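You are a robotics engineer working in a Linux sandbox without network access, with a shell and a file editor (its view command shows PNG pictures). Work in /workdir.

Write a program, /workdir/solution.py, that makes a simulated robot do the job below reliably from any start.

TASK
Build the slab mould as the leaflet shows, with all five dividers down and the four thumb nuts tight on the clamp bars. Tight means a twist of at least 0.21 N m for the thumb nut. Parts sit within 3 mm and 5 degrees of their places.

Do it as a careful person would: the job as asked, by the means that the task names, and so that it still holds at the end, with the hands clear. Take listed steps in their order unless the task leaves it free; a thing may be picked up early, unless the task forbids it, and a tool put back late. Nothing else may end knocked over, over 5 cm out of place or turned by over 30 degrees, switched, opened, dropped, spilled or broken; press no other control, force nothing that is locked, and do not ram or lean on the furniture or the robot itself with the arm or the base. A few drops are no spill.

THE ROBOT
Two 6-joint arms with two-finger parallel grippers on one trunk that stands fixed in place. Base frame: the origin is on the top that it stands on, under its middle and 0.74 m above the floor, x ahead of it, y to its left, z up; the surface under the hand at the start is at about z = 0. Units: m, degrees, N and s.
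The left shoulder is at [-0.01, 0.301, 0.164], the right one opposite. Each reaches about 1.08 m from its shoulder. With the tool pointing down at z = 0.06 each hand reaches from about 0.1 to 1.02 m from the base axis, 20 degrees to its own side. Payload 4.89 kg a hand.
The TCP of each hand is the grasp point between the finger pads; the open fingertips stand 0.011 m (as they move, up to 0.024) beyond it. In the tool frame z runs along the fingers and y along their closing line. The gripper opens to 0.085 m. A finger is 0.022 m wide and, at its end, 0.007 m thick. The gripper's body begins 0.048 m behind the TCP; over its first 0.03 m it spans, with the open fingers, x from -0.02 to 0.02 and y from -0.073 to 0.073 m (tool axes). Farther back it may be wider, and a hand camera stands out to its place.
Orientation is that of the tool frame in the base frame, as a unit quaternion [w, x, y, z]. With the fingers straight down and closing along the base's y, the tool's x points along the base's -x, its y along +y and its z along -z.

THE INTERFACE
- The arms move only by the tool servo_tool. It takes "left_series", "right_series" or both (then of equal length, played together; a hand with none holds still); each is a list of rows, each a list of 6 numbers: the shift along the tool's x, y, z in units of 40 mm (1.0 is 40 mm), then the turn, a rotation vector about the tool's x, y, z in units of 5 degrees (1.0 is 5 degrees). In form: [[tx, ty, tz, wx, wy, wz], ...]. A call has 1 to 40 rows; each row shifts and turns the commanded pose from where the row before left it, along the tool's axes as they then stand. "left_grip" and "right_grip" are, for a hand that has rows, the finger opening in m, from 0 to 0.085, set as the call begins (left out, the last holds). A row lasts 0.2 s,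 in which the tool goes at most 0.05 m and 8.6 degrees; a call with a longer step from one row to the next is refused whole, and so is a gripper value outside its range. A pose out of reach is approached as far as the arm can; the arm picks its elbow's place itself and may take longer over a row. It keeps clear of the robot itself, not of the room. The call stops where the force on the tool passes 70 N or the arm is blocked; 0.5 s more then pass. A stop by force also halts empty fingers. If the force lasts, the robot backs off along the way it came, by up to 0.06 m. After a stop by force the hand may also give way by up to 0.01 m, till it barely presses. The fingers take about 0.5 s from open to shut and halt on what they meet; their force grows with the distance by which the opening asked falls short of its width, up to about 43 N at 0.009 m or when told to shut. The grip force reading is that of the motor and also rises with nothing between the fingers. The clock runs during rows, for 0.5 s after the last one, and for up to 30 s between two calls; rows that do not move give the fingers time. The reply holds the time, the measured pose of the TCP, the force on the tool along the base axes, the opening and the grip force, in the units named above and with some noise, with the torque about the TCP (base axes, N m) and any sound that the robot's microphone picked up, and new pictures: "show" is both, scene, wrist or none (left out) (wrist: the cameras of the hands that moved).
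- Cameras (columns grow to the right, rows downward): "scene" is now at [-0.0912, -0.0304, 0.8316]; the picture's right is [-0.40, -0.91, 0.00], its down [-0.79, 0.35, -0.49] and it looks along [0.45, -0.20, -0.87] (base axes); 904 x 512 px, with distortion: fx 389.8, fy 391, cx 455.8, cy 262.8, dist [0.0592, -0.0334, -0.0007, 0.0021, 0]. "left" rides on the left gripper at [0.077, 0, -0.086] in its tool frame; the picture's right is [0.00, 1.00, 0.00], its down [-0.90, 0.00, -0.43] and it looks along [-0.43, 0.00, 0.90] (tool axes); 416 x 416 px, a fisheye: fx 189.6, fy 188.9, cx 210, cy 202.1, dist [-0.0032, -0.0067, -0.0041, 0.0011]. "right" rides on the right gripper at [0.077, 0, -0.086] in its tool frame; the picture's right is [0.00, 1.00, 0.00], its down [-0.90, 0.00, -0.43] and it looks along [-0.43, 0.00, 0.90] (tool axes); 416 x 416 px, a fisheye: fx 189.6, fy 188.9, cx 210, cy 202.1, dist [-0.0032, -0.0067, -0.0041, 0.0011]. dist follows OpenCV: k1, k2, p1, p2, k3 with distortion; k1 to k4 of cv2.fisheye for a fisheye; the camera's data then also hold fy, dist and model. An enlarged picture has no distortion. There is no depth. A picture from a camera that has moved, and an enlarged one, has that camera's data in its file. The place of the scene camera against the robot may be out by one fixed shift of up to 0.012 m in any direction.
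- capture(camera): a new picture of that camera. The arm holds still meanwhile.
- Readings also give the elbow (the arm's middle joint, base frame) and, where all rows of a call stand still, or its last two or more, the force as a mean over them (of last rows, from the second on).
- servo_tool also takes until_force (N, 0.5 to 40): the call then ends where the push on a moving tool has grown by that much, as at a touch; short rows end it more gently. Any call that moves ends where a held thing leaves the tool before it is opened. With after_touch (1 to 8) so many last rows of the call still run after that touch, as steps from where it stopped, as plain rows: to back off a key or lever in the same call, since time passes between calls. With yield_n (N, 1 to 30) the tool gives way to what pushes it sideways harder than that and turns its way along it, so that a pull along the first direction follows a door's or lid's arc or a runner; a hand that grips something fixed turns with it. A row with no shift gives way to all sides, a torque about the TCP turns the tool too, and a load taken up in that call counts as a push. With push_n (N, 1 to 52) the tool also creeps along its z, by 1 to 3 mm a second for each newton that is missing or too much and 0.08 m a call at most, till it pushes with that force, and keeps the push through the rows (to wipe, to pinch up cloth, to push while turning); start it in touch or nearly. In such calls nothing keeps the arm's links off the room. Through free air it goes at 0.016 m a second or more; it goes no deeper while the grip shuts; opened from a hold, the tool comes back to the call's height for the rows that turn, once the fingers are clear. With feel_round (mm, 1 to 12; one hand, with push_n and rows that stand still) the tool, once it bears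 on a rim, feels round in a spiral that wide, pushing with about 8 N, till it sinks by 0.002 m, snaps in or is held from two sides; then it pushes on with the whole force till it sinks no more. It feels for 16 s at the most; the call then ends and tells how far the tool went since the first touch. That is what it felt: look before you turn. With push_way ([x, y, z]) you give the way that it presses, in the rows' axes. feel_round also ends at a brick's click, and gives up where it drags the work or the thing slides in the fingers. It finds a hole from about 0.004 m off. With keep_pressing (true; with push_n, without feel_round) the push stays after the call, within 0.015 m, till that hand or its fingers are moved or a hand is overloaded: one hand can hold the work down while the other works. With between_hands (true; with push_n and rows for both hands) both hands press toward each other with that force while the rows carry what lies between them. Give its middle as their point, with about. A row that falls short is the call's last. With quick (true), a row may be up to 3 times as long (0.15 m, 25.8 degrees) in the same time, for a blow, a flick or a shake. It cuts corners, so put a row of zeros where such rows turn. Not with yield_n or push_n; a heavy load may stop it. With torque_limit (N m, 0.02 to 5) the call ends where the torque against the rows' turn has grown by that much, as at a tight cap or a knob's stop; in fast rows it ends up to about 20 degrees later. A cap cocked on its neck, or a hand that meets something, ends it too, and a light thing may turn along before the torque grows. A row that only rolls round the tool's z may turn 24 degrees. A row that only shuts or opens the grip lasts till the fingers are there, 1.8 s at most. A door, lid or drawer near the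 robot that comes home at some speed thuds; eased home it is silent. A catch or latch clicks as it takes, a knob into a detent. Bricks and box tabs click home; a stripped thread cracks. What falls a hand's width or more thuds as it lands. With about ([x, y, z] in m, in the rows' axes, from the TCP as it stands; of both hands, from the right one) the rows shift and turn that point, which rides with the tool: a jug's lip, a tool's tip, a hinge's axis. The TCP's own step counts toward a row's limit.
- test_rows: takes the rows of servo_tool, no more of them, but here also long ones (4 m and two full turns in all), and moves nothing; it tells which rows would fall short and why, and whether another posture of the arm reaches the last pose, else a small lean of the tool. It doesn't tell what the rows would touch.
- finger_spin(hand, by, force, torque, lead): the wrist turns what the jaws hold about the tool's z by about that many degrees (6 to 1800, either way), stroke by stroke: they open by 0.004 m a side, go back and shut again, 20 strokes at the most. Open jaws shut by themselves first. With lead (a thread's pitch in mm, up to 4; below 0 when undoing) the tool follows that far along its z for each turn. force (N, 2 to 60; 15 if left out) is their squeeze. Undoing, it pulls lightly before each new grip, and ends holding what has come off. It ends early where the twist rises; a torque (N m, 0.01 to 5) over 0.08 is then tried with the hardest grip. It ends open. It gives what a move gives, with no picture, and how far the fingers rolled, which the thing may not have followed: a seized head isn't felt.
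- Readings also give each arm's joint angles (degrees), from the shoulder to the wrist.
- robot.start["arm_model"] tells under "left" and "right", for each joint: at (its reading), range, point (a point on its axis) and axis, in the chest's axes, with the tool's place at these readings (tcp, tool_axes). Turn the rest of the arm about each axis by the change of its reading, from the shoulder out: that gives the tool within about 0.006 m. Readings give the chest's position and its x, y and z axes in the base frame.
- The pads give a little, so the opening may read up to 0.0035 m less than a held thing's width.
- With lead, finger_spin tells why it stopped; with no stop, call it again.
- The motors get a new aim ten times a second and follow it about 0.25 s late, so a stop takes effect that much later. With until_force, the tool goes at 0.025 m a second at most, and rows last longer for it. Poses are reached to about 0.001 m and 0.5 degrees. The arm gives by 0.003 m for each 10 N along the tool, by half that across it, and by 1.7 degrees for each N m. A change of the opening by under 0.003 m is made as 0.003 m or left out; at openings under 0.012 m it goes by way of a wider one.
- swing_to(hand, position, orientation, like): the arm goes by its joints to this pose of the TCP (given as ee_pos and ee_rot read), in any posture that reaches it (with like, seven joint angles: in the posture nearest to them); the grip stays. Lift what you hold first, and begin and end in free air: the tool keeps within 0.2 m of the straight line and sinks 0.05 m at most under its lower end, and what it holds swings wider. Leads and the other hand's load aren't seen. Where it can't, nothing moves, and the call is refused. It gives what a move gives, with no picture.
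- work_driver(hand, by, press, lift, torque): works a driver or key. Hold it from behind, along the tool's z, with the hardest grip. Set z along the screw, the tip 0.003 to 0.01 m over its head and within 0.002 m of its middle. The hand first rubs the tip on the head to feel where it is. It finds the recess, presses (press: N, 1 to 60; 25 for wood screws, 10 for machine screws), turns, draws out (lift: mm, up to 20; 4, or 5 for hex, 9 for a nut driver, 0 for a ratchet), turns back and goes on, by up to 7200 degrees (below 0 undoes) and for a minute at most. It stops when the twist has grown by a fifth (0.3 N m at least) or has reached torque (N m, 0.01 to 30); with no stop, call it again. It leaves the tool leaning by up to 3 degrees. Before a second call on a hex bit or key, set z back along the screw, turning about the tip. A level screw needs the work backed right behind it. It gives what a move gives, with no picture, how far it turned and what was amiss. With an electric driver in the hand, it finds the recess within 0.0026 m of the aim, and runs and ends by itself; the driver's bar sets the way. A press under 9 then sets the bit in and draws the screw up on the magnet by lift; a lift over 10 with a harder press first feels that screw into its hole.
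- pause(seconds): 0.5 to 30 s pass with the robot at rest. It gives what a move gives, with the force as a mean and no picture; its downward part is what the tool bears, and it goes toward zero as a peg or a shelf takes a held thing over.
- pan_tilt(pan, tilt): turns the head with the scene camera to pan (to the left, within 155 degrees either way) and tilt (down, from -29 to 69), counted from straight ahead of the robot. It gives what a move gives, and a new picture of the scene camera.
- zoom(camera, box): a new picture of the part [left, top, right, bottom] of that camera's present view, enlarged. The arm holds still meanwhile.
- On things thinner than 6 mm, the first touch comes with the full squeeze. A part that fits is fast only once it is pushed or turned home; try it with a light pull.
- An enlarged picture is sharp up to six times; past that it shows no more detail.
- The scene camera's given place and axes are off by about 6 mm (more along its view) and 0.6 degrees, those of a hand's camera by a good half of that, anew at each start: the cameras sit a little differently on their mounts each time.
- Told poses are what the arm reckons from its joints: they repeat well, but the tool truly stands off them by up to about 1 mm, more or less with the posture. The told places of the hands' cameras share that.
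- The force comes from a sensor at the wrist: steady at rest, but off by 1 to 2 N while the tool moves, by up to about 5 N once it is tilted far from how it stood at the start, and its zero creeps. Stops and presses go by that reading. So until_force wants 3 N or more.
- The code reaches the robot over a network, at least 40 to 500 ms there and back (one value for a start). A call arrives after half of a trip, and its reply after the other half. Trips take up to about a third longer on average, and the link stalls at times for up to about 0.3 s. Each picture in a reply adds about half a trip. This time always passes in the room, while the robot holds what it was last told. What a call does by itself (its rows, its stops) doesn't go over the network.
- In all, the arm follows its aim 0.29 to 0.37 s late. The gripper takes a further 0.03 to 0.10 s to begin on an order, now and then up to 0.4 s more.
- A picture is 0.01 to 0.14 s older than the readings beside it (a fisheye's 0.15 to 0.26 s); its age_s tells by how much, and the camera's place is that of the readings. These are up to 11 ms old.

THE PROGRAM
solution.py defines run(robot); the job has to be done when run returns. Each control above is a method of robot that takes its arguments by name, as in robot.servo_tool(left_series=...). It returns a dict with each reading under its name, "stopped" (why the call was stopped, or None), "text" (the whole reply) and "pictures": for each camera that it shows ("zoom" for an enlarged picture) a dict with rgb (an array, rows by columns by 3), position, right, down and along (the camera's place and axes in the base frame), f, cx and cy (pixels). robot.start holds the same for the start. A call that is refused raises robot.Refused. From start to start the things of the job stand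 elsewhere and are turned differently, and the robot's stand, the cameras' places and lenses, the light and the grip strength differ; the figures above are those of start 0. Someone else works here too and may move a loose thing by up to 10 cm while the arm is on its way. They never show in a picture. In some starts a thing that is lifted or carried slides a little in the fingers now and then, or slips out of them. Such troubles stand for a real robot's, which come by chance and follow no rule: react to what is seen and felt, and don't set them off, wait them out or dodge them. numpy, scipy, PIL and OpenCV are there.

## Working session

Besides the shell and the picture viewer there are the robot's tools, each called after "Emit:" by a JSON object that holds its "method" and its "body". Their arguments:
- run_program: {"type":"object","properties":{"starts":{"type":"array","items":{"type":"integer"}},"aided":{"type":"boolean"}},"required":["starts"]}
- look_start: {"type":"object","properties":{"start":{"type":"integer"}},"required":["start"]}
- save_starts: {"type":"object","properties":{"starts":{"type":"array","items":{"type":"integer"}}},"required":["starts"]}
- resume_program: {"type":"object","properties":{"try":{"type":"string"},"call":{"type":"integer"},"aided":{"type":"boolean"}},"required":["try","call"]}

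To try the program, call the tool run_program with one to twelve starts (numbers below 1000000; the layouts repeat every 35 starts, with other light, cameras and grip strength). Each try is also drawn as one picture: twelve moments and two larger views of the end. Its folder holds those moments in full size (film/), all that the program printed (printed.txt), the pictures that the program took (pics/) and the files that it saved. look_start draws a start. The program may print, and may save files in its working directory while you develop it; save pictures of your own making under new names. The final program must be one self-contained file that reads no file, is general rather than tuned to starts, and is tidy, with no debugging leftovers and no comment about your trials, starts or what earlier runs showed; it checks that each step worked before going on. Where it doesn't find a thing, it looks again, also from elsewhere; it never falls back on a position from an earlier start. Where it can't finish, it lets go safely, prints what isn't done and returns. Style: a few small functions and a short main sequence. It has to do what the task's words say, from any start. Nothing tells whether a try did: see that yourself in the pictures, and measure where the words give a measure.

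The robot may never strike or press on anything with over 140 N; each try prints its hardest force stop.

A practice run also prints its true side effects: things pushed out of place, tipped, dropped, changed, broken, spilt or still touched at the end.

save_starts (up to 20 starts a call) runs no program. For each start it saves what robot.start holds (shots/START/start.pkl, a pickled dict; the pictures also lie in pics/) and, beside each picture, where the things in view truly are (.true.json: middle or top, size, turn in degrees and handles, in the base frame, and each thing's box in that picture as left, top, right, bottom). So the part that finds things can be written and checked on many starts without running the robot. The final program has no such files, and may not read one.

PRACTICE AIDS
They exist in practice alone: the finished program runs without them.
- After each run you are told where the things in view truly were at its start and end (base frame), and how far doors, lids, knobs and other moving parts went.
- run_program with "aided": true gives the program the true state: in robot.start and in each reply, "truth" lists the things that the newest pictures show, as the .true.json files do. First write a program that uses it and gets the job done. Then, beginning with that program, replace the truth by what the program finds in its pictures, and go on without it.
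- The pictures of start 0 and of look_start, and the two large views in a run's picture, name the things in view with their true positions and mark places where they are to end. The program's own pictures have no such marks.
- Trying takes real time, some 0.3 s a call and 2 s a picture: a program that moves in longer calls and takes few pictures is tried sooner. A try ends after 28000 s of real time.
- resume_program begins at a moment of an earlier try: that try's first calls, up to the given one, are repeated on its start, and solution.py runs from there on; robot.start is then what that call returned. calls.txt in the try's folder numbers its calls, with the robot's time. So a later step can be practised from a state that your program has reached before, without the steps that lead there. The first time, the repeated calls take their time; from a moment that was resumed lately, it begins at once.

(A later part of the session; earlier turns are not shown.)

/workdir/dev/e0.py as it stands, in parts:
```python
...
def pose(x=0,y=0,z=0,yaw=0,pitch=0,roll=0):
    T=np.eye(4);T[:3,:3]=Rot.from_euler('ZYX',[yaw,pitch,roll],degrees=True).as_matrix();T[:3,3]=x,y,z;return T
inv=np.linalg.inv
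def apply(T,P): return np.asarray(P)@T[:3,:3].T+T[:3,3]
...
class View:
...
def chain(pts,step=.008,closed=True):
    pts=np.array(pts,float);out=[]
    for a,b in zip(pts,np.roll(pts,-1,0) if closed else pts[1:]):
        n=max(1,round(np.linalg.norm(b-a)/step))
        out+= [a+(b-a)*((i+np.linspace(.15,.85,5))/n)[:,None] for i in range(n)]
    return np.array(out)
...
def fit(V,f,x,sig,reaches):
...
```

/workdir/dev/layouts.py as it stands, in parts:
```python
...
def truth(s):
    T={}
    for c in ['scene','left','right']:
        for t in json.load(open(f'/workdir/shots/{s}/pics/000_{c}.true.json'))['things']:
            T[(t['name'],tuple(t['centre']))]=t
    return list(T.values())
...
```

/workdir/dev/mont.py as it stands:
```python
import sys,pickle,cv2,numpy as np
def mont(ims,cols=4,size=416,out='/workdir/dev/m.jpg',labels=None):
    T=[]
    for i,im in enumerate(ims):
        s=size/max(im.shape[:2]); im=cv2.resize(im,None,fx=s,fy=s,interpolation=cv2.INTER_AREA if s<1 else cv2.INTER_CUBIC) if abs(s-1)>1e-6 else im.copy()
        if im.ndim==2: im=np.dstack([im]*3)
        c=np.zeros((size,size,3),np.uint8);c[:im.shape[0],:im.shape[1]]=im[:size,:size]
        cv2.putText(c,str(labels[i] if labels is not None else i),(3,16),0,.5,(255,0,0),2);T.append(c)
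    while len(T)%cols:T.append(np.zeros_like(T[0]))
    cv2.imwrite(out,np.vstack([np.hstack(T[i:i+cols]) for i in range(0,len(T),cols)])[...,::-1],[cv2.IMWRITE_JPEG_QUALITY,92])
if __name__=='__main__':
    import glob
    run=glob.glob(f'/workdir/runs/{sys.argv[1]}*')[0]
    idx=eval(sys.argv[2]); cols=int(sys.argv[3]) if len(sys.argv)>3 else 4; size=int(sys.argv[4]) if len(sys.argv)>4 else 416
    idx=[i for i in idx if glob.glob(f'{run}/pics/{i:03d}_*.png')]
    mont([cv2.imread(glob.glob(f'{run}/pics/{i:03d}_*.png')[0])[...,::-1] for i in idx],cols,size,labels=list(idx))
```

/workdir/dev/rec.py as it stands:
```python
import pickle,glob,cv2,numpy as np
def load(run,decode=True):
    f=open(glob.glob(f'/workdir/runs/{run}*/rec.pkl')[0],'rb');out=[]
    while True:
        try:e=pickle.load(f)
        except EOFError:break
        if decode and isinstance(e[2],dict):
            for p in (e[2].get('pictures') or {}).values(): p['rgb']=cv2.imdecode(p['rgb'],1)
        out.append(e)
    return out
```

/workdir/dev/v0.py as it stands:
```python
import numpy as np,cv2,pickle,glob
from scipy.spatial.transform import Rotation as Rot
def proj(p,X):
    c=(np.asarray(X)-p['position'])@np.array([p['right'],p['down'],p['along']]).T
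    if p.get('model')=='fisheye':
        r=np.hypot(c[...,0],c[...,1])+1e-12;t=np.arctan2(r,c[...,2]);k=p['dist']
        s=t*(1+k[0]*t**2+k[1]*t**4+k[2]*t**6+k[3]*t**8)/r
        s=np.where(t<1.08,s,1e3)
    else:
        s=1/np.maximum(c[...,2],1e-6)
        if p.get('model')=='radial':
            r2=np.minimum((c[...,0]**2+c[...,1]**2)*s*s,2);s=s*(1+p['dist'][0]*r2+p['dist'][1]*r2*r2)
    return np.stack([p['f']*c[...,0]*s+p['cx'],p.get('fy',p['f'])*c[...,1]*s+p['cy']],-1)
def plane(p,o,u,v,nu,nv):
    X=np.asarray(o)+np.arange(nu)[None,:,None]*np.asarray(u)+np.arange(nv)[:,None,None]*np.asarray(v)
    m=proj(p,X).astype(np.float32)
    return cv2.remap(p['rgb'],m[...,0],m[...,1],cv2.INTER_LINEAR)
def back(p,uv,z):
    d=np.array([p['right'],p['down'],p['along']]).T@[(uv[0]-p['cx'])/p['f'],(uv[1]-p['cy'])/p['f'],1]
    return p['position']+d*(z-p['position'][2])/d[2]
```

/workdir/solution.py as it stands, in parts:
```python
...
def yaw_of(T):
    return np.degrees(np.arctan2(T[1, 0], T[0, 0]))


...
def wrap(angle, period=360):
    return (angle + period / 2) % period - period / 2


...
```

View /workdir/dev/m.jpg

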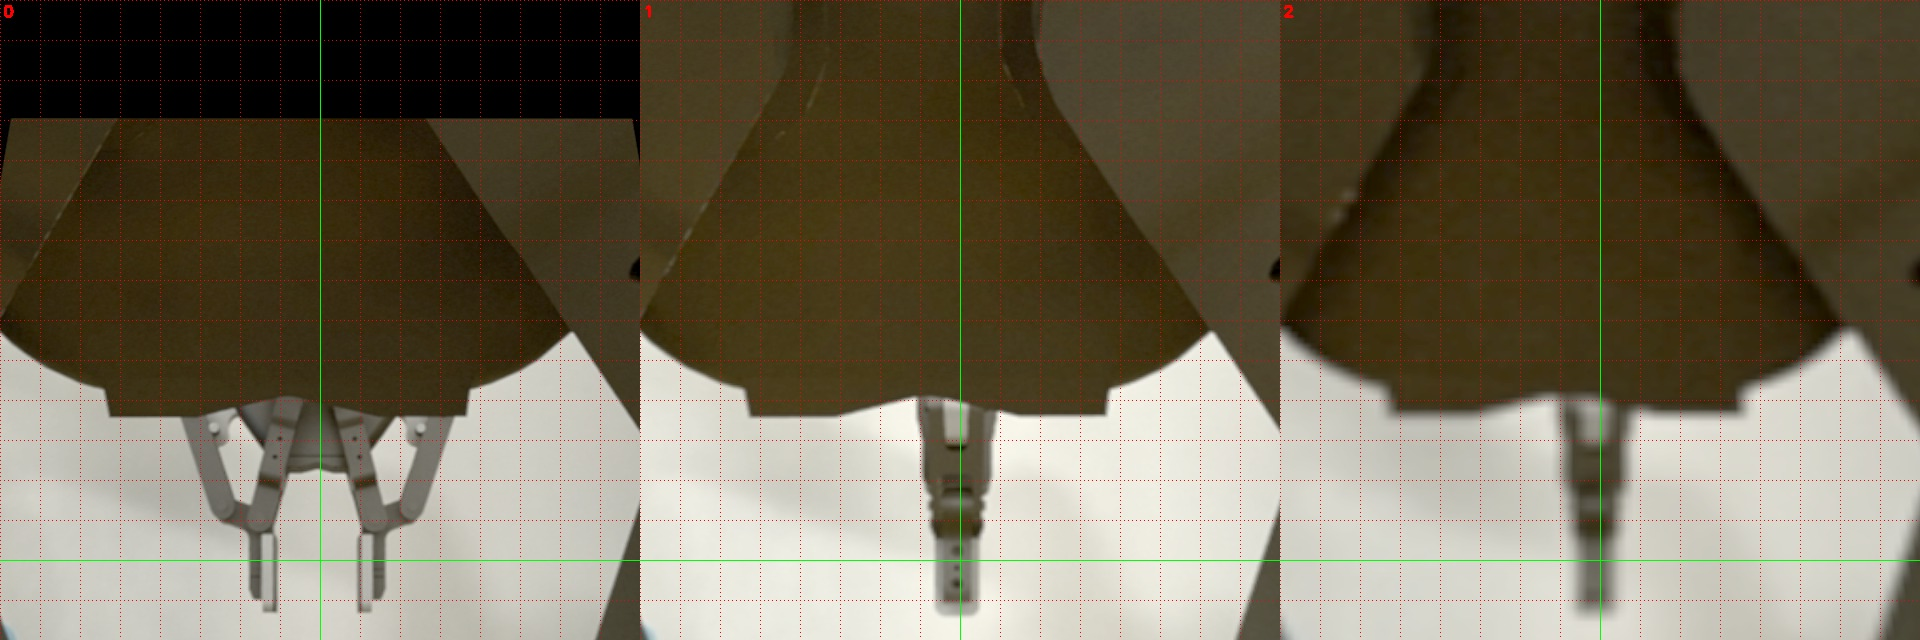

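```bash
cd /workdir/dev; cat > s0.py <<'E'
import sys,pickle,re,numpy as np
sys.path.insert(0,'..')
from solution import *
from collections import Counter
D=pickle.load(open('../runs/016_start7/D.pkl','rb'))
C=Counter(re.sub(r'\d\.\d+|\d+\.\d','#',t) for _,_,t in D)
if __name__=='__main__':
  for k,v in C.most_common(): print(v,k[:260])
def links(H,s=1):
    O=np.array([.06,-.42*s,.164]);up=H[:,:3,2];W=H[:,:3,3]+.242*up;d=W-O;r=np.hypot(d[:,0],d[:,1])
    ph=np.arctan2(d[:,1],d[:,0])-s*np.arcsin(np.minimum(1,.127/r));z=0*ph
    fw=np.stack([np.cos(ph),np.sin(ph),z],1);lat=s*np.stack([-np.sin(ph),np.cos(ph),z],1)
    a=s*np.cross(lat,up);a/=norm(a,axis=1)[:,None]
    P5=W-.1*a;P4=P5-.127*lat;u,v=((P4-O)*fw).sum(1),(P4-O)[:,2];q=np.hypot(u,v)
    el=np.arctan2(v,u)+np.arccos(np.clip((.425**2+q*q-.392**2)/(2*.425*q),-1,1))
    E=O+.425*(fw*np.cos(el)[:,None]+np.sin(el)[:,None]*[0,0,1])
    return dict(O=O+0*W,S=O+.138*lat,SE=E+.138*lat,E=E,P4=P4,P5=P5,W=W,T=H[:,:3,3],up=up,x=H[:,:3,0],y=H[:,:3,1],lat=lat,a=a,q=q,r=r,ph=np.degrees(ph),el=np.degrees(el))
P=[]
for i,(A,B,t) in enumerate(D):
    m=re.search(r"\(row 2: ([^;]*); short by ([\d.]+) m and ([\d.]+)",t)
    if m:
        H=B.copy();u=(A-B)[:3,3];H[:3,3]+=u/norm(u)*float(m[2]);P.append((i,H,m[1],float(m[3])))
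if __name__=='__main__':
  rows=[]
  for i,H,w,dg in P:
    if i%2==0:
        k=links(H[None]);rows.append((i>=400,H[2,3],int(wrap(k['ph'][0]-yaw_of(H))) if i<400 else int(wrap(yaw_of(H)-np.degrees(np.arctan2(H[1,3],H[0,3])))),int(1e3*(k['r'][0] if i<400 else norm(H[:2,3]))),'' if 'body' in w else w[-8:],int(np.degrees(np.arctan2(H[1,3],H[0,3])))))
  import itertools
  for k,g in itertools.groupby(sorted(rows),lambda r:r[:2]): print(k,' '.join(f'{r[2]}:{r[3]}{r[4]}'+(f'@{r[5]}' if k[0] else '') for r in g))
E
python3 s0.py
```

```text
412 right hand would fall short: row 2 (row 2: the arm would meet the robot's body; short by # m and # degrees; no clear posture reaches the last pose from here)
56 every row is in reach
28 right hand would fall short: row 2 (row 2: the arm would meet the robot's body; short by # m and # degrees; no clear posture reaches the last pose from here; it does with the tool turned by [-#, #, #] degrees about the base axes)
26 right hand would fall short: row 2 (row 2: the arm would meet the robot's body; short by # m and # degrees; no clear posture reaches the last pose from here; it does with the tool turned by [#, #, #] degrees about the base axes)
19 right hand would fall short: row 2 (row 2: the arm can't take that pose from this posture; short by # m and # degrees; no clear posture reaches the last pose from here; it does with the tool turned by [-#, #, #] degrees about the base axes)
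13 right hand would fall short: row 2 (row 2: the arm can't take that pose from this posture; short by # m and # degrees; no clear posture reaches the last pose from here; it does with the tool turned by [-#, -#, #] degrees about the base axes)
7 right hand would fall short: row 2 (row 2: the arm can't take that pose from this posture; short by # m and # degrees; no clear posture reaches the last pose from here; it does with the tool turned by [#, #, #] degrees about the base axes)
5 right hand would fall short: row 2 (row 2: the arm would meet the robot's body; short by # m and # degrees; no clear posture reaches the last pose from here; it does with the tool turned by [#, #, -#] degrees about the base axes)
5 right hand would fall short: row 2 (row 2: the arm would meet the other arm; short by # m and # degrees; no clear posture reaches the last pose from here; it does with the tool turned by [#, #, -#] degrees about the base axes)
5 right hand would fall short: row 2 (row 2: the arm would meet the other arm; short by # m and # degrees; no clear posture reaches the last pose from here)
4 right hand would fall short: row 2 (row 2: the arm can't take that pose from this posture; short by # m and # degrees; no clear posture reaches the last pose from here)
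4 right hand would fall short: row 2 (row 2: joint 6 at its end (1 is at the shoulder); short by # m and # degrees; no clear posture reaches the last pose from here; it does with the tool turned by [-#, #, #] degrees about the base axes)
4 right hand would fall short: row 2 (row 2: the arm can't take that pose from this posture; short by # m and # degrees; no clear posture reaches the last pose from here; it does with the tool turned by [-#, #, -#] degrees about the base axes)
4 right hand would fall short: row 2 (row 2: the arm would meet the robot's body; short by # m and # degrees; no clear posture reaches the last pose from here; it does with the tool turned by [-#, #, -#] degrees about the base axes)
4 right hand would fall short: row 1, 2 (row 1: the arm would meet the robot's body; short by # m and # degrees; no clear posture reaches the last pose from here)
3 right hand would fall short: row 2 (row 2: the arm would meet the robot's body; short by # m and # degrees; another posture of the arm reaches the last pose)
3 right hand would fall short: row 2 (row 2: the arm would meet the other arm; short by # m and # degrees; no clear posture reaches the last pose from here; it does with the tool turned by [-#, #, -#] degrees about the base axes)
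2 right hand would fall short: row 2 (row 2: the arm can't take that pose from this posture; short by # m and # degrees; no clear posture reaches the last pose from here; it does with the tool turned by [-#, -#, -#] degrees about the base axes)
2 right hand would fall short: row 2 (row 2: the arm can't take that pose from this posture; short by # m and # degrees; no clear posture reaches the last pose from here; it does with the tool turned by [#, #, -#] degrees about the base axes)
2 right hand would fall short: row 2 (row 2: the arm would meet the robot's body; short by # m and # degrees; no clear posture reaches the last pose from here; it does with the tool turned by [#, -#, -#] degrees about the base axes)
2 right hand would fall short: row 2 (row 2: the arm would meet the other arm; short by # m and # degrees; another posture of the arm reaches the last pose)
1 right hand would fall short: row 2 (row 2: the arm would meet the robot's body; short by # m and # degrees; no clear posture reaches the last pose from here; it does with the tool turned by [-#, -#, -#] degrees about the base axes)
1 right hand would fall short: row 2 (row 2: the arm can't take that pose from this posture; short by # m and # degrees; no clear posture reaches the last pose from here; it does with the tool turned by [#, -#, #] degrees about the base axes)
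1 right hand would fall short: row 2 (row 2: joint 6 at its end (1 is at the shoulder); short by # m and # degrees; no clear posture reaches the last pose from here; it does with the tool turned by [-#, -#, #] degrees about the base axes)
1 right hand would fall short: row 2 (row 2: joint 6 at its end (1 is at the shoulder); short by # m and # degrees; no clear posture reaches the last pose from here)
1 right hand would fall short: row 2 (row 2: joint 6 at its end (1 is at the shoulder); short by # m and # degrees; no clear posture reaches the last pose from here; it does with the tool turned by [-#, -#, -#] degrees about the base axes)
1 right hand would fall short: row 2 (row 2: the arm would meet the other arm; short by # m and # degrees; no clear posture reaches the last pose from here; it does with the tool turned by [-#, #, #] degrees about the base axes)
1 right hand would fall short: row 2 (row 2: the arm would meet the robot's body; short by # m and # degrees; no clear posture reaches the last pose from here; it does with the tool turned by [-#, -#, #] degrees about the base axes)
1 right hand would fall short: row 1, 2 (row 1: joint 3 at its end (1 is at the shoulder); short by # m and # degrees; no clear posture reaches the last pose from here)
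1 right hand would fall short: row 1 (row 1: joint 3 at its end (1 is at the shoulder); short by # m and # degrees; another posture of the arm reaches the last pose)
1 right hand would fall short: row 2 (row 2: the arm would meet the other arm; short by # m and # degrees; no clear posture reaches the last pose from here; it does with the tool turned by [#, -#, -#] degrees about the base axes)
(False, np.float64(0.025)) -122:253 -116:252 -116:253 -107:253 -101:253 -94:253 -57:253 -50:253 -49:253 -46:253 -8:253 0:253 0:253 6:252 8:253 37:253 54:253 73:253 74:253 80:253 92:253 120:253 124:253 125:253 137:253
(False, np.float64(0.05)) -120:230 -114:229 -112:228 -110:230 -96:230 -92:230 -68:229 -60:229 -50:229 -40:228 -9:229 -3:230 1:229 28:229 29:228 29:228 36:230 47:228 47:228 59:229 65:229 93:230 125:228
(False, np.float64(0.07)) -143:202 -141:201 -113:204 -106:207 -78:209 -75:209 -43:201 -35:205 8:229 42:205 47:201 58:201 69:206 83:209 95:208 112:208 118:206 130:201
(False, np.float64(0.1)) -140:194 -90:212 -56:205 -55:205 -51:203 -36:198 -29:207 -24:211 -11:220 -3:220 0:221 13:220 21:218 23:218 85:213 100:212 103:212
(False, np.float64(0.13)) -156:186 -131:193 -124:199 -83:212 -55:205 -41:195 -19:203 -2:209 11:208 18:208 19:207 57:202 82:212 90:212 90:213 103:211 103:212 105:213 130:200
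(False, np.float64(0.17)) -167:165 -160:168 -159:170 -153:174 -149:175 -147:177 -139:182 -111:196 -98:202 -75:202 -67:199 -52:192 -32:183 -29:181 -11:169 -6:169 8:163 44:184 50:188 66:197 70:198 73:200 77:200 109:200 109:201 112:199 116:199 118:199 120:196 124:193
(False, np.float64(0.22)) -171:152houlder) -163:157 -161:158 -160:159 -153:163 -139:169 -135:172 -128:177 -109:183 -73:184 -54:181 -39:175 -28:169 2:154 11:153 13:156 23:161 36:168 95:183 95:183 102:185
(False, np.float64(0.3)) -152:142 posture -134:142 -131:135 posture -115:134 posture -101:133 posture -84:135 posture -83:136 posture -73:142 -30:134 posture -27:134 posture -21:134 posture -16:143 -1:133 posture 0:139 posture 21:146 39:134 posture 39:142 posture 68:134 posture 75:136 posture 80:153 92:142 93:144
(False, np.float64(0.4)) -171:151houlder) -171:155houlder) -137:134 posture -116:134 posture -101:134 posture -100:134 posture -98:134 posture -80:141 -76:134 posture -70:133 posture -53:142 -49:137 posture -46:134 posture -36:133 posture -10:135 posture -8:144 -2:134 posture -1:133 posture 8:138 posture 46:142 posture 47:147 48:133 posture 72:133 posture 89:141 101:147
(True, np.float64(0.025)) -83:112@4 -76:111@10 -58:102@21 -19:94@-6 -17:103@21 -9:110@12 2:110@14 21:84@-17 28:75@25 31:77@-21 31:77@20 33:80@-20 36:82@-41 65:106@-25 87:112@-40 159:74@-36
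(True, np.float64(0.05)) -178:66@-23 -80:110@3 -80:111@22 -60:102@9 -38:84@6 -26:72@-43 18:87@13 57:100@14 64:105@-13 94:110@-39 95:111@19 107:108@-7 149:75@-41 153:72@15 167:69@-33
(True, np.float64(0.1)) -174:56@-32 -85:85@-1 -68:84@19 -53:74@-24 -34:49@-27 12:96@-32 49:69@-3 63:81@-43 82:85@10 94:85@-19 114:82@-25 147:46@-8
(True, np.float64(0.17)) -67:56@2 -53:35@4 -46:27@-5 -45:18@16 -43:14@22 -35:31@14 -35:32@-34 13:78@-19 35:47@-28 52:36@0 65:49@-23 71:52@-38 94:72@-35 127:22@19 158:21@-28 167:40@-9
(True, np.float64(0.25)) -90:50@9 -43:41@-42 -33:28@-42 -7:25@-22 26:40@-11 48:4@-4 79:49@2 83:49@1 120:28@0 122:28@-3 126:49@-35 144:10@-17 144:18@13 156:6@-26
(True, np.float64(0.35)) -89:181ther arm@18 -39:244ther arm@26 34:40@-38 41:41@-47 102:27@-1 130:29@-36
(True, np.float64(0.5)) 137:130ther arm@24
```

```bash
cd /workdir/dev; cat > s1.py <<'E'
from s0 import *
from scipy.optimize import least_squares
np.set_printoptions(precision=3,suppress=True,linewidth=170)
Q=[p for p in P if 'body' in p[2] and p[3]<1]
H=np.array([p[1] for p in Q]);idx=np.array([p[0] for p in Q]);k=links(H)
def seg(p,a,b):
    d=b-a;t=np.clip(((p-a)*d).sum(-1)/((d*d).sum(-1)+1e-12),0,1);return norm(p-a-t[...,None]*d,axis=-1)
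X0=dict(col=.08,colh=.16,sh=.085,sho=.138,up=.075,upo=.138,p1=.05,p1h=.12,p2=.035,px=-.1,py=0,pbx=-.03,pbz=.2,cx=-.085,cz=.105,cr=.025,palm=.042,w3=.05,w3z=.17,w2=.055,w1=.055,fa=.06,kn=.018,kz=.045,ky=.055,fr=.01,fe=.06)
def dist(x):
    p=dict(zip(X0,x));T=k['T'];at=lambda x,y,z:T+x*k['x']+y*k['y']+z*k['up']
    S={'cam':[(at(p['cx'],0,p['cz']),p['cr'])],'palm':[(at(0,0,z),p['palm']) for z in(.095,.12)],'w3':[(at(0,0,z),p['w3']) for z in np.linspace(p['w3z'],.242,4)],
       'w2':[(k['W']-s*k['a'],p['w2']) for s in(0,.05,.1)],'w1':[(k['P5']-s*k['lat'],p['w1']) for s in(.04,.08)],'fe':[(k['P4'],p['fe'])],
       'kn':[(at(0,s*y,z),p['kn']) for s in(-1,1) for y,z in((p['ky'],p['kz']),(.045,.075))],'f':[(at(0,s*.049,z),p['fr']) for s in(-1,1) for z in(-.003,.015)]}
    O=k['O'];e=np.array([0,0,1.])
    B={'col':(O*[1,1,0],O*[1,1,0]+p['colh']*e,p['col']),'sh':(O,O+p['sho']*k['lat'],p['sh']),'up':(O+p['upo']*k['lat'],k['E']+p['upo']*k['lat'],p['up']),
       'p1':(0*O,0*O+p['p1h']*e,p['p1']),'p2':(0*O+[p['pbx'],0,p['pbz']],0*O+[p['px'],p['py'],.8],p['p2'])}
    N=[(a,b) for a in S for b in B]
    return np.array([np.min([seg(c,*B[b][:2])-r-B[b][2] for c,r in S[a]],0) for a,b in N]),N
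x0=np.array(list(X0.values()))
best=None
for t in range(6):
    r=least_squares(lambda x:np.r_[dist(x)[0].min(0),(x-x0)*.08],x0+np.random.normal(0,.008,len(x0))*(t>0),loss='soft_l1',f_scale=.002,max_nfev=40)
    if best is None or r.cost<best.cost:best=r
r=best
print({a:round(float(b),4) for a,b in zip(X0,r.x)})
d,N=dist(r.x);m=d.min(0);print(np.percentile(m,[0,2,10,50,90,98,100]))
for j in np.unique(d.argmin(0)): s=d.argmin(0)==j;print(N[j],s.sum(),m[s].mean().round(4),m[s].std().round(4))
for i in np.argsort(-m)[:8]: print(idx[i],m[i].round(3),N[d[:,i].argmin()],H[i,:3,3],k['P4'][i],k['W'][i])
E
time python3 s1.py
```

```text
{'col': 0.0864, 'colh': 0.1606, 'sh': 0.076, 'sho': 0.138, 'up': 0.0939, 'upo': 0.1359, 'p1': 0.0489, 'p1h': 0.0471, 'p2': 0.0171, 'px': -0.1612, 'py': -0.0022, 'pbx': -0.0091, 'pbz': 0.1319, 'cx': -0.0827, 'cz': 0.1042, 'cr': 0.0175, 'palm': 0.0525, 'w3': 0.0439, 'w3z': 0.17, 'w2': 0.0417, 'w1': 0.059, 'fa': 0.06, 'kn': 0.0213, 'kz': 0.0566, 'ky': 0.0584, 'fr': 0.0154, 'fe': 0.06}
[-0.017 -0.011 -0.004  0.     0.004  0.063  0.12 ]
('cam', 'col') 1 0.0105 0.0
('cam', 'sh') 1 -0.0056 0.0
('cam', 'up') 38 -0.0007 0.0018
('cam', 'p1') 4 -0.0004 0.0085
('cam', 'p2') 22 0.0055 0.0139
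('palm', 'up') 5 0.0028 0.0015
('palm', 'p1') 3 0.0027 0.001
('palm', 'p2') 25 0.0 0.0161
('w2', 'p2') 3 -0.0 0.0007
('w1', 'up') 105 -0.0001 0.0013
('kn', 'col') 1 0.0067 0.0
('kn', 'sh') 5 -0.0001 0.0035
('kn', 'up') 66 0.0006 0.0048
('kn', 'p1') 11 -0.0018 0.003
('kn', 'p2') 16 0.0003 0.0026
('f', 'col') 9 -0.003 0.0054
('f', 'sh') 4 0.0013 0.002
('f', 'up') 99 0.0106 0.0304
('f', 'p1') 48 0.0001 0.0028
('f', 'p2') 16 -0.0011 0.0023
351 0.12 ('f', 'up') [ 0.205 -0.402  0.4  ] [ 0.044 -0.396  0.645] [ 0.205 -0.41   0.642]
356 0.12 ('f', 'up') [ 0.203 -0.404  0.4  ] [ 0.042 -0.394  0.642] [ 0.203 -0.404  0.642]
344 0.106 ('f', 'up') [ 0.207 -0.418  0.4  ] [ 0.047 -0.398  0.642] [ 0.207 -0.418  0.642]
107 0.103 ('f', 'up') [ 0.283 -0.363  0.4  ] [ 0.045 -0.398  0.623] [ 0.206 -0.409  0.625]
66 0.097 ('f', 'up') [ 0.201 -0.399  0.4  ] [ 0.039 -0.39   0.642] [ 0.201 -0.399  0.642]
156 0.095 ('f', 'up') [ 0.207 -0.415  0.4  ] [ 0.046 -0.398  0.642] [ 0.207 -0.415  0.642]
270 0.09 ('f', 'up') [ 0.199 -0.395  0.4  ] [ 0.037 -0.389  0.642] [ 0.199 -0.395  0.642]
318 0.09 ('f', 'up') [ 0.198 -0.392  0.4  ] [ 0.037 -0.389  0.642] [ 0.198 -0.392  0.642]
real	0m27.124s
user	0m43.844s
sys	0m0.115s
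```

```bash
cd /workdir/dev; cat > u0.py <<'E'
import pickle,numpy as np,cv2
from v0 import *
out=[]
for s in (3,9,16,22,25,26):
    L,S=pickle.load(open(f'../runs/011_start{s}/log.pkl','rb'))
    F=[l for l in L if l['box'] is None]
    print(s,[(np.round(l['pos'],2).tolist(),round(np.degrees(np.arctan2(-l['rot'][1,0],-l['rot'][0,0])))) for l in F])
    ims=[plane(l['pic'],[.85,.65,0],[0,-.002,0],[-.002,0,0],900,480) for l in F]
    y=.65-.002*np.arange(900)
    k=np.argmin([abs(y-l['pic']['position'][1]) for l in F],0)
    out.append(np.array(ims)[k,:,np.arange(900)].transpose(1,0,2))
cv2.imwrite('m.jpg',np.vstack([np.hstack(out[i:i+2]) for i in(0,2,4)])[...,::-1])
E
python3 u0.py
```

```text
3 [([0.45, -0.34, 0.38], 0), ([0.38, -0.18, 0.38], 0), ([0.45, -0.01, 0.38], 0), ([0.38, 0.16, 0.38], 0)]
9 [([0.45, -0.69, 0.38], 0), ([0.38, -0.53, 0.38], 0), ([0.45, -0.36, 0.38], 0), ([0.38, -0.19, 0.38], 0), ([0.45, -0.03, 0.38], 0), ([0.38, 0.12, 0.38], 0)]
16 [([0.45, -0.67, 0.38], 0), ([0.38, -0.51, 0.38], 0), ([0.45, -0.34, 0.38], 0), ([0.38, -0.17, 0.38], 0), ([0.45, -0.01, 0.38], 0), ([0.38, 0.14, 0.38], 0)]
22 [([0.45, -0.39, 0.38], 0), ([0.38, -0.23, 0.38], 0), ([0.45, -0.06, 0.38], 0), ([0.38, 0.11, 0.38], 0), ([0.45, 0.27, 0.38], 0)]
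25 [([0.45, -0.39, 0.38], 0), ([0.38, -0.23, 0.38], 0), ([0.45, -0.06, 0.38], 0), ([0.38, 0.11, 0.38], 0), ([0.45, 0.27, 0.38], 0)]
26 [([0.3, -0.41, 0.28], 0), ([0.31, -0.42, 0.28], 0), ([0.45, -0.47, 0.38], 0), ([0.38, -0.3, 0.38], 0), ([0.45, -0.14, 0.38], 0), ([0.38, 0.01, 0.38], 0)]
```

View /workdir/dev/m.jpg

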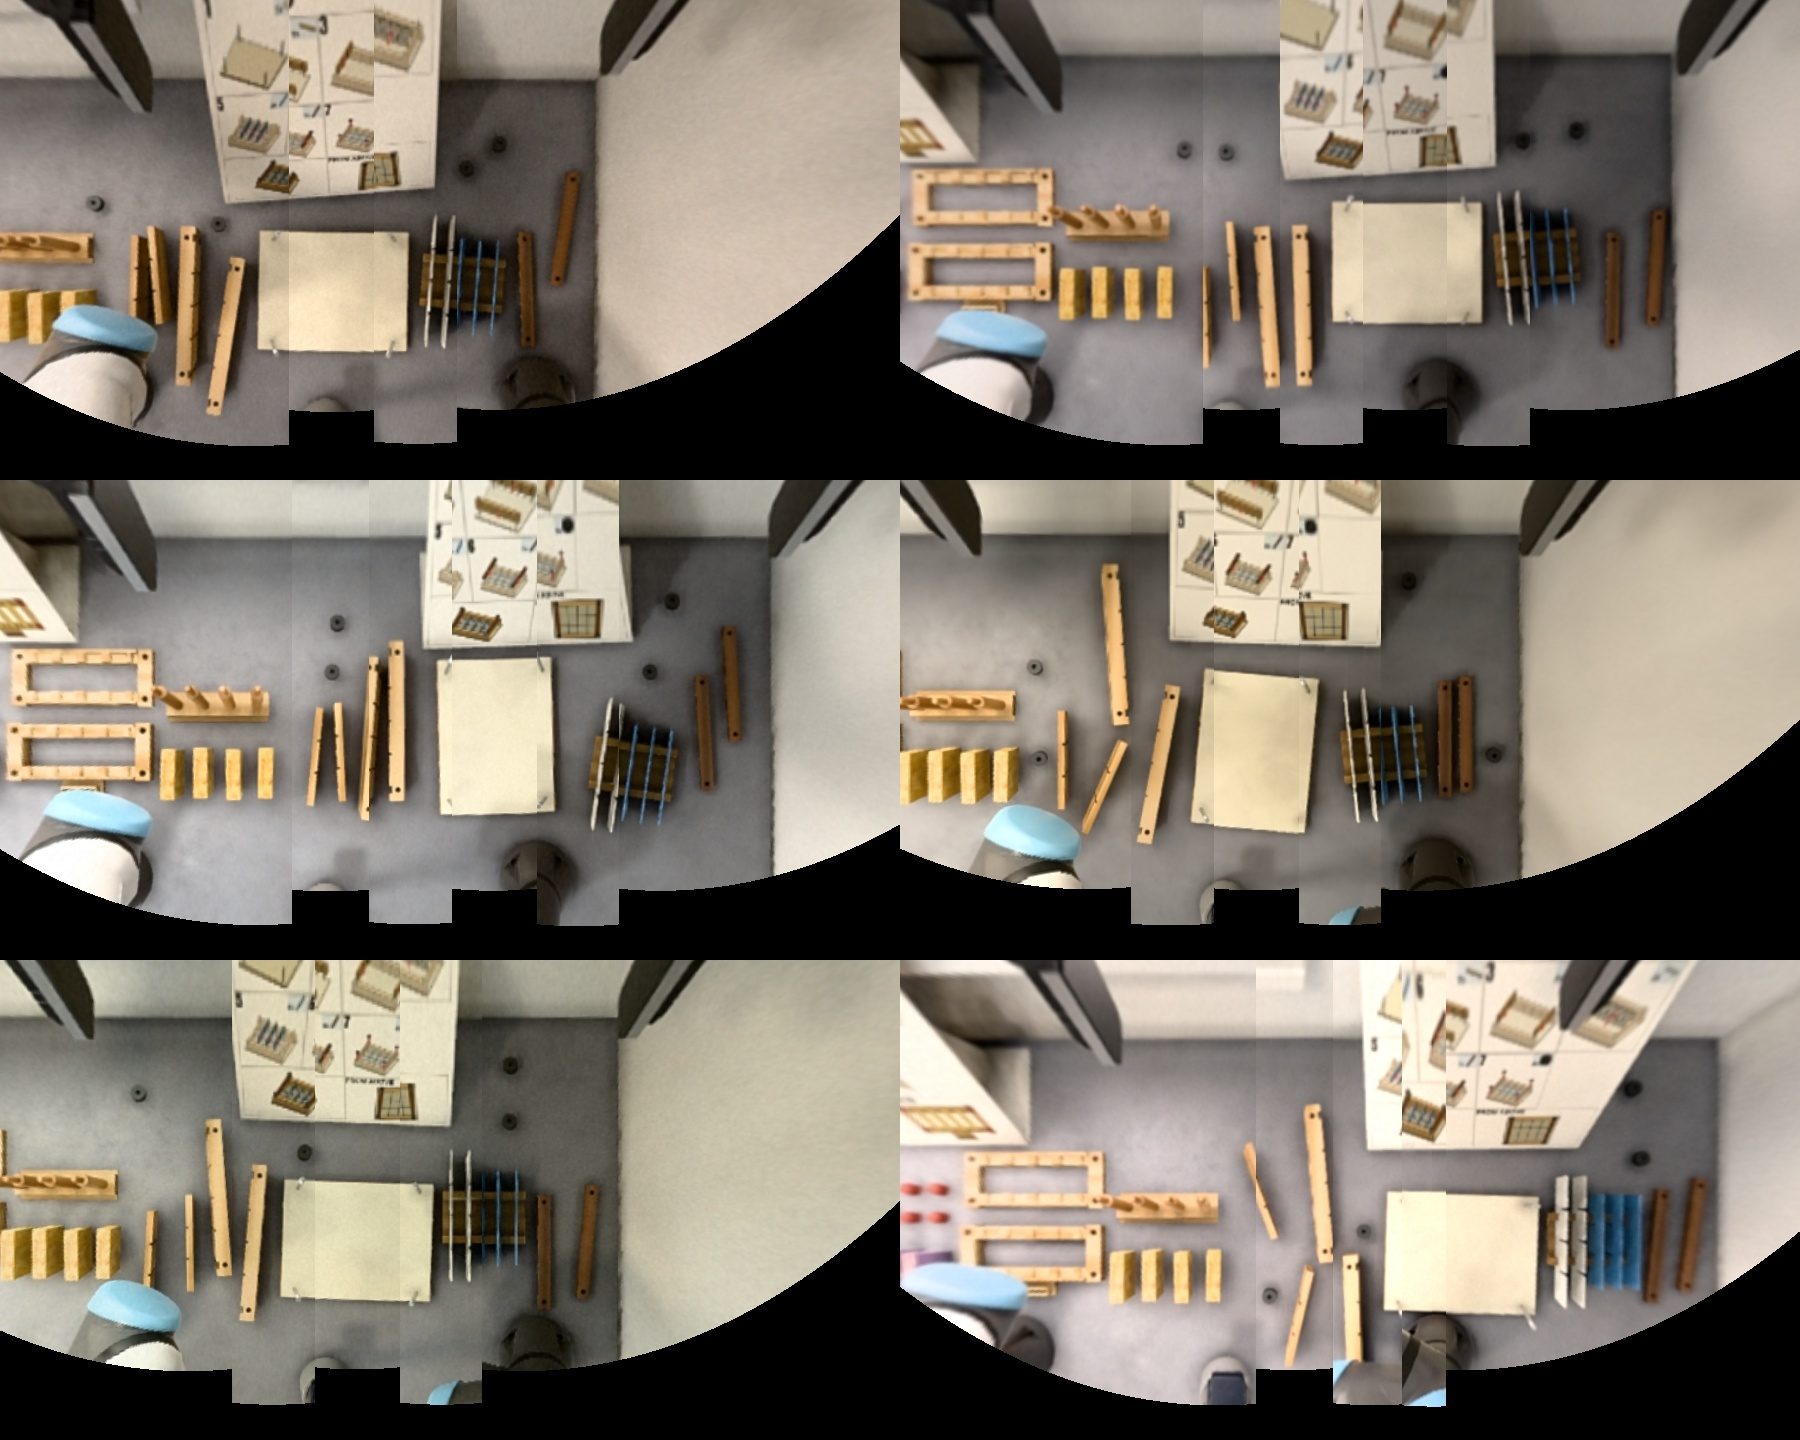

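```bash
cd /workdir/dev; cat > c1.py <<'E'
import e0
from e0 import *
np.set_printoptions(precision=3,suppress=True,linewidth=170)
L,S=pickle.load(open('../runs/014_start22/log.pkl','rb'))
b=[t for t in S['truth'] if 'base' in t['name']][0]
U=chain([[-.15,-.116,0],[.15,-.116,0],[.15,.116,0],[-.15,.116,0]])
def f(x,v):
    T=inv(v.T@pose(*x[:3]/1e3,*x[3:6]))@pose(x[6]/1e3,x[7]/1e3,x[9]/1e3,x[8])
    return apply(T,U*[1+x[10]/150,1+x[10]/116,1])
for side in ('left','right'):
 for e0.GAM in (.4,.7,1):
  for kind in ('fish','zoom'):
   for sg in (1e-4,1):
    V=[View(l['pic']) for l in L[:48] if l['side']==side and (l['box'] is None if kind=='fish' else l['pic']['f']>400)]
    x,sd,s,M=fit(V,f,[0]*6+[b['centre'][0]*1e3,b['centre'][1]*1e3,b['yaw'],16,0],[4,4,4,.5,.5,.5,3,3,.05,.001,sg],[.008,.004,.002,.001,.001])
    print(side,e0.GAM,kind,sg,x[[0,1,2,3,4,5,10]],'dz',(V[0].T[2,:3]@x[:3]).round(2))
E
python3 c1.py; cat > u1.py <<'E'
import pickle,numpy as np,cv2
from v0 import *
from rec import load
from mont import mont
R=load('015');print([t for t in R[370][2]['truth'] if 'nut' in t['name']][:3])
ims=[]
c=np.array([.366,-.417]);a=np.radians(-1.9);u=np.array([np.cos(a),np.sin(a),0]);v=np.array([-u[1],u[0],0])
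I=[i for i in range(290,333) if R[i][0]=='capture' and R[i][2]['pictures']['right']['position'][1]<-.45];print(I)
for z in (.006,.024):
    im=plane(R[I[0]][2]['pictures']['right'],np.r_[c,z]+.12*u+.12*v,-v*.0004,-u*.0004,600,600);im[::50,::3]=255;im[::3,::50]=255;ims.append(im)
L,S=pickle.load(open('../runs/011_start22/log.pkl','rb'))
ims.append(L[12]['pic']['rgb'][170:330,130:290])
mont(ims,3,600);print(L[12]['pic']['position'])
E
python3 u1.py
```

```text
left 0.4 fish 0.0001 [ 3.202  3.153  0.21  -0.311  0.035 -0.173  0.   ] dz 1.17
left 0.4 fish 1 [ 3.056  3.223 -0.106 -0.306  0.057 -0.178  0.165] dz 1.48
left 0.4 zoom 0.0001 [ 2.707  3.415 -0.31  -0.271 -0.013 -0.061  0.   ] dz 1.75
left 0.4 zoom 1 [ 2.736  3.479 -0.435 -0.28  -0.016 -0.055  0.079] dz 1.89
left 0.7 fish 0.0001 [ 2.95   3.184 -0.056 -0.299  0.072 -0.184 -0.   ] dz 1.42
left 0.7 fish 1 [ 3.048  3.162  0.08  -0.301  0.057 -0.18  -0.074] dz 1.29
left 0.7 zoom 0.0001 [ 2.784  3.45  -0.357 -0.289 -0.021 -0.051 -0.   ] dz 1.81
left 0.7 zoom 1 [ 2.767  3.393 -0.28  -0.284 -0.019 -0.057 -0.048] dz 1.71
left 1 fish 0.0001 [ 2.919  3.16  -0.349 -0.295  0.074 -0.209 -0.   ] dz 1.68
left 1 fish 1 [ 3.023  3.001  0.301 -0.299  0.059 -0.201 -0.342] dz 1.02
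left 1 zoom 0.0001 [ 2.759  3.505 -0.416 -0.299 -0.012 -0.042 -0.   ] dz 1.88
left 1 zoom 1 [ 2.752  3.356 -0.198 -0.284 -0.017 -0.058 -0.138] dz 1.62
right 0.4 fish 0.0001 [-1.751  1.846 -0.231 -0.13   0.118  0.153 -0.   ] dz 1.01
right 0.4 fish 1 [-1.833  1.644  0.232 -0.124  0.129  0.144 -0.237] dz 0.51
right 0.4 zoom 0.0001 [-2.274  1.983 -0.632 -0.118  0.053  0.253  0.   ] dz 1.44
right 0.4 zoom 1 [-2.228  1.984 -0.663 -0.122  0.047  0.251  0.015] dz 1.46
right 0.7 fish 0.0001 [-1.856  1.991 -0.427 -0.122  0.133  0.168 -0.   ] dz 1.25
right 0.7 fish 1 [-1.817  1.538  0.424 -0.124  0.129  0.133 -0.435] dz 0.29
right 0.7 zoom 0.0001 [-2.84   1.693 -0.603 -0.041  0.136  0.229 -0.   ] dz 1.29
right 0.7 zoom 1 [-2.262  2.035 -0.53  -0.118  0.051  0.268 -0.078] dz 1.37
right 1 fish 0.0001 [-1.837  2.211 -0.611 -0.116  0.131  0.194 -0.   ] dz 1.51
right 1 fish 1 [-1.81   1.508  0.581 -0.127  0.131  0.133 -0.61 ] dz 0.14
right 1 zoom 0.0001 [-2.81   1.736 -0.648 -0.041  0.131  0.236 -0.   ] dz 1.35
right 1 zoom 1 [-2.304  2.047 -0.435 -0.113  0.056  0.277 -0.155] dz 1.29
[{'name': 'thumb nut', 'centre': [0.552, 0.245, 0.009], 'size': [0.03, 0.03, 0.017], 'yaw': 135.0, 'tilt': 0, 'foot_top_z': [0.0, 0.017]}, {'name': 'thumb nut', 'centre': [0.543, 0.183, 0.009], 'size': [0.03, 0.03, 0.017], 'yaw': -65.0, 'tilt': 0, 'foot_top_z': [0.0, 0.017]}, {'name': 'thumb nut', 'centre': [0.406, -0.282, 0.086], 'size': [0.03, 0.03, 0.017], 'yaw': 80.0, 'tilt': 0, 'foot_top_z': [0.078, 0.095]}]
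[296, 299, 301, 331]
[0.3729 0.268  0.4629]
```

View /workdir/dev/m.jpg

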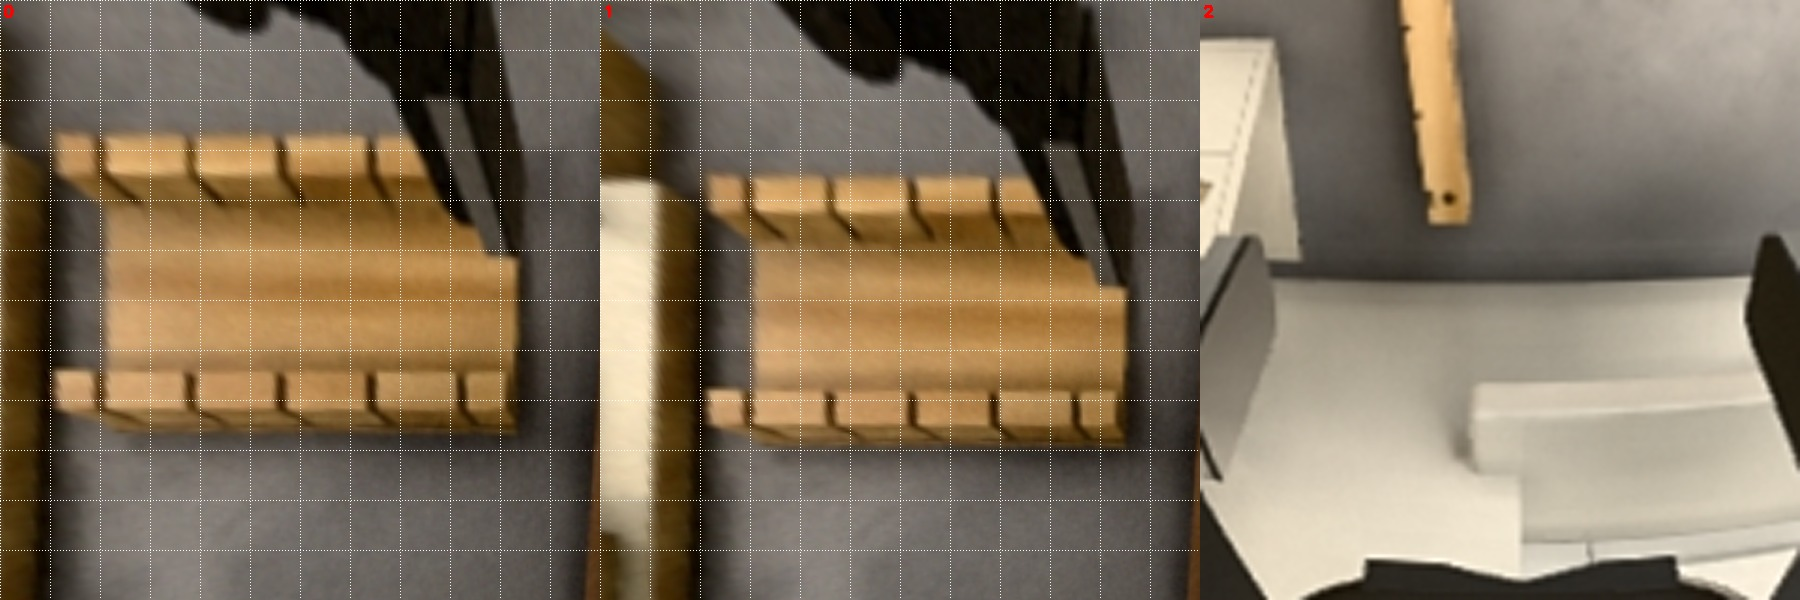

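```bash
cd /workdir/dev; cat > u2.py <<'E'
import pickle,numpy as np,cv2,collections
from v0 import *
from layouts import truth
np.set_printoptions(precision=2,suppress=True,linewidth=170)
St=collections.defaultdict(list);ims=[]
for s in (3,9,16,22,25,26):
    L,S=pickle.load(open(f'../runs/011_start{s}/log.pkl','rb'))
    for n,l in enumerate([l for l in L if l['box'] is None]):
        p=l['pic'];c=p['position']
        g=np.log(cv2.GaussianBlur(p['rgb'].astype(np.float32),(0,0),.7)+10)
        q=dict(p,rgb=g);t=plane(q,[.05,c[1]-.3,0],[0,.01,0],[.01,0,0],70,62).reshape(-1,3)
        t=t[t[:,1]>4.];a=t[:,0]-t[:,2];ref=np.median(t[(a<np.percentile(a,40))&(a>np.percentile(a,5))],0)
        d=t-ref;ref=ref+np.median((d-d[:,1:2])[(a<np.percentile(a,40))&(a>np.percentile(a,5))],0)
        g=g-ref;F=np.dstack([g[...,1],g[...,0]-g[...,2],g[...,0]-g[...,1]]).astype(np.float32)
        if n in(0,3):ims.append(np.clip(np.dstack([F[...,0]*100+100,F[...,1]*400+60,(F[...,0]+2.5*F[...,1]>.6)*255]),0,255).astype(np.uint8))
        def get(X):
            m=proj(p,np.array(X)[None]).astype(np.float32);return cv2.remap(F,m,None,cv2.INTER_LINEAR)[0]
        for t in truth(s):
            if abs(t['centre'][1]-c[1])<.2:
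                a=np.radians(t['yaw']);u=np.array([np.cos(a),np.sin(a),0]);v=np.array([-u[1],u[0],0])
                C=np.r_[t['centre'][:2],.016 if 'base' in t['name'] else t['foot_top_z'][1]]
                f=np.array([get([C+u*k*t['size'][0]+v*o for k in np.linspace(-.3,.3,8)]).mean(0) for o in np.arange(-.006,.0061,.001)])
                key=-f[:,1] if 'cross' in t['name'] else -f[:,0] if 'nut' in t['name'] else f[:,1] if 'bar' in t['name'] else f[:,0]
                St[t['name']].append(f[key.argmax()])
                if 'base' in t['name']:
                    f=get([[.56,C[1]+o,.15] for o in np.linspace(-.15,.15,30)]);St['leaf'].append(f[np.argsort(f[:,0])[22]])
for k,v in St.items(): print(k,len(v),*np.percentile(v,[0,10,50,90,100],axis=0).T)
from mont import mont
mont(ims,6,310)
E
python3 u2.py
```

```text
clamp bar 10 [-0.64 -0.62 -0.5  -0.26 -0.25] [0.95 0.97 1.01 1.13 1.18] [0.35 0.36 0.37 0.39 0.39]
long divider 25 [0.19 0.28 0.42 0.56 0.63] [0.03 0.06 0.08 0.14 0.16] [-0.01  0.    0.02  0.03  0.04]
cross divider 30 [-0.62 -0.56 -0.32 -0.11  0.02] [-1.08 -0.96 -0.63 -0.34 -0.28] [-0.78 -0.67 -0.41 -0.21 -0.17]
thumb nut 43 [-1.51 -1.37 -1.04 -0.62 -0.45] [0.03 0.05 0.11 0.35 0.43] [-0.02  0.    0.02  0.08  0.13]
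slab mould base 19 [0.4  0.46 0.59 0.82 0.9 ] [0.06 0.09 0.15 0.17 0.17] [-0.05 -0.04  0.02  0.03  0.03]
leaf 19 [0.27 0.36 0.53 0.71 0.83] [0.03 0.06 0.09 0.14 0.16] [-0.04 -0.02  0.02  0.04  0.04]
side board 28 [-0.42  0.2   0.31  0.42  0.55] [0.01 0.21 0.44 0.5  0.52] [-0.02  0.01  0.15  0.17  0.18]
end board 23 [0.15 0.17 0.2  0.32 0.34] [0.28 0.43 0.53 0.62 0.64] [0.03 0.14 0.18 0.21 0.22]
```

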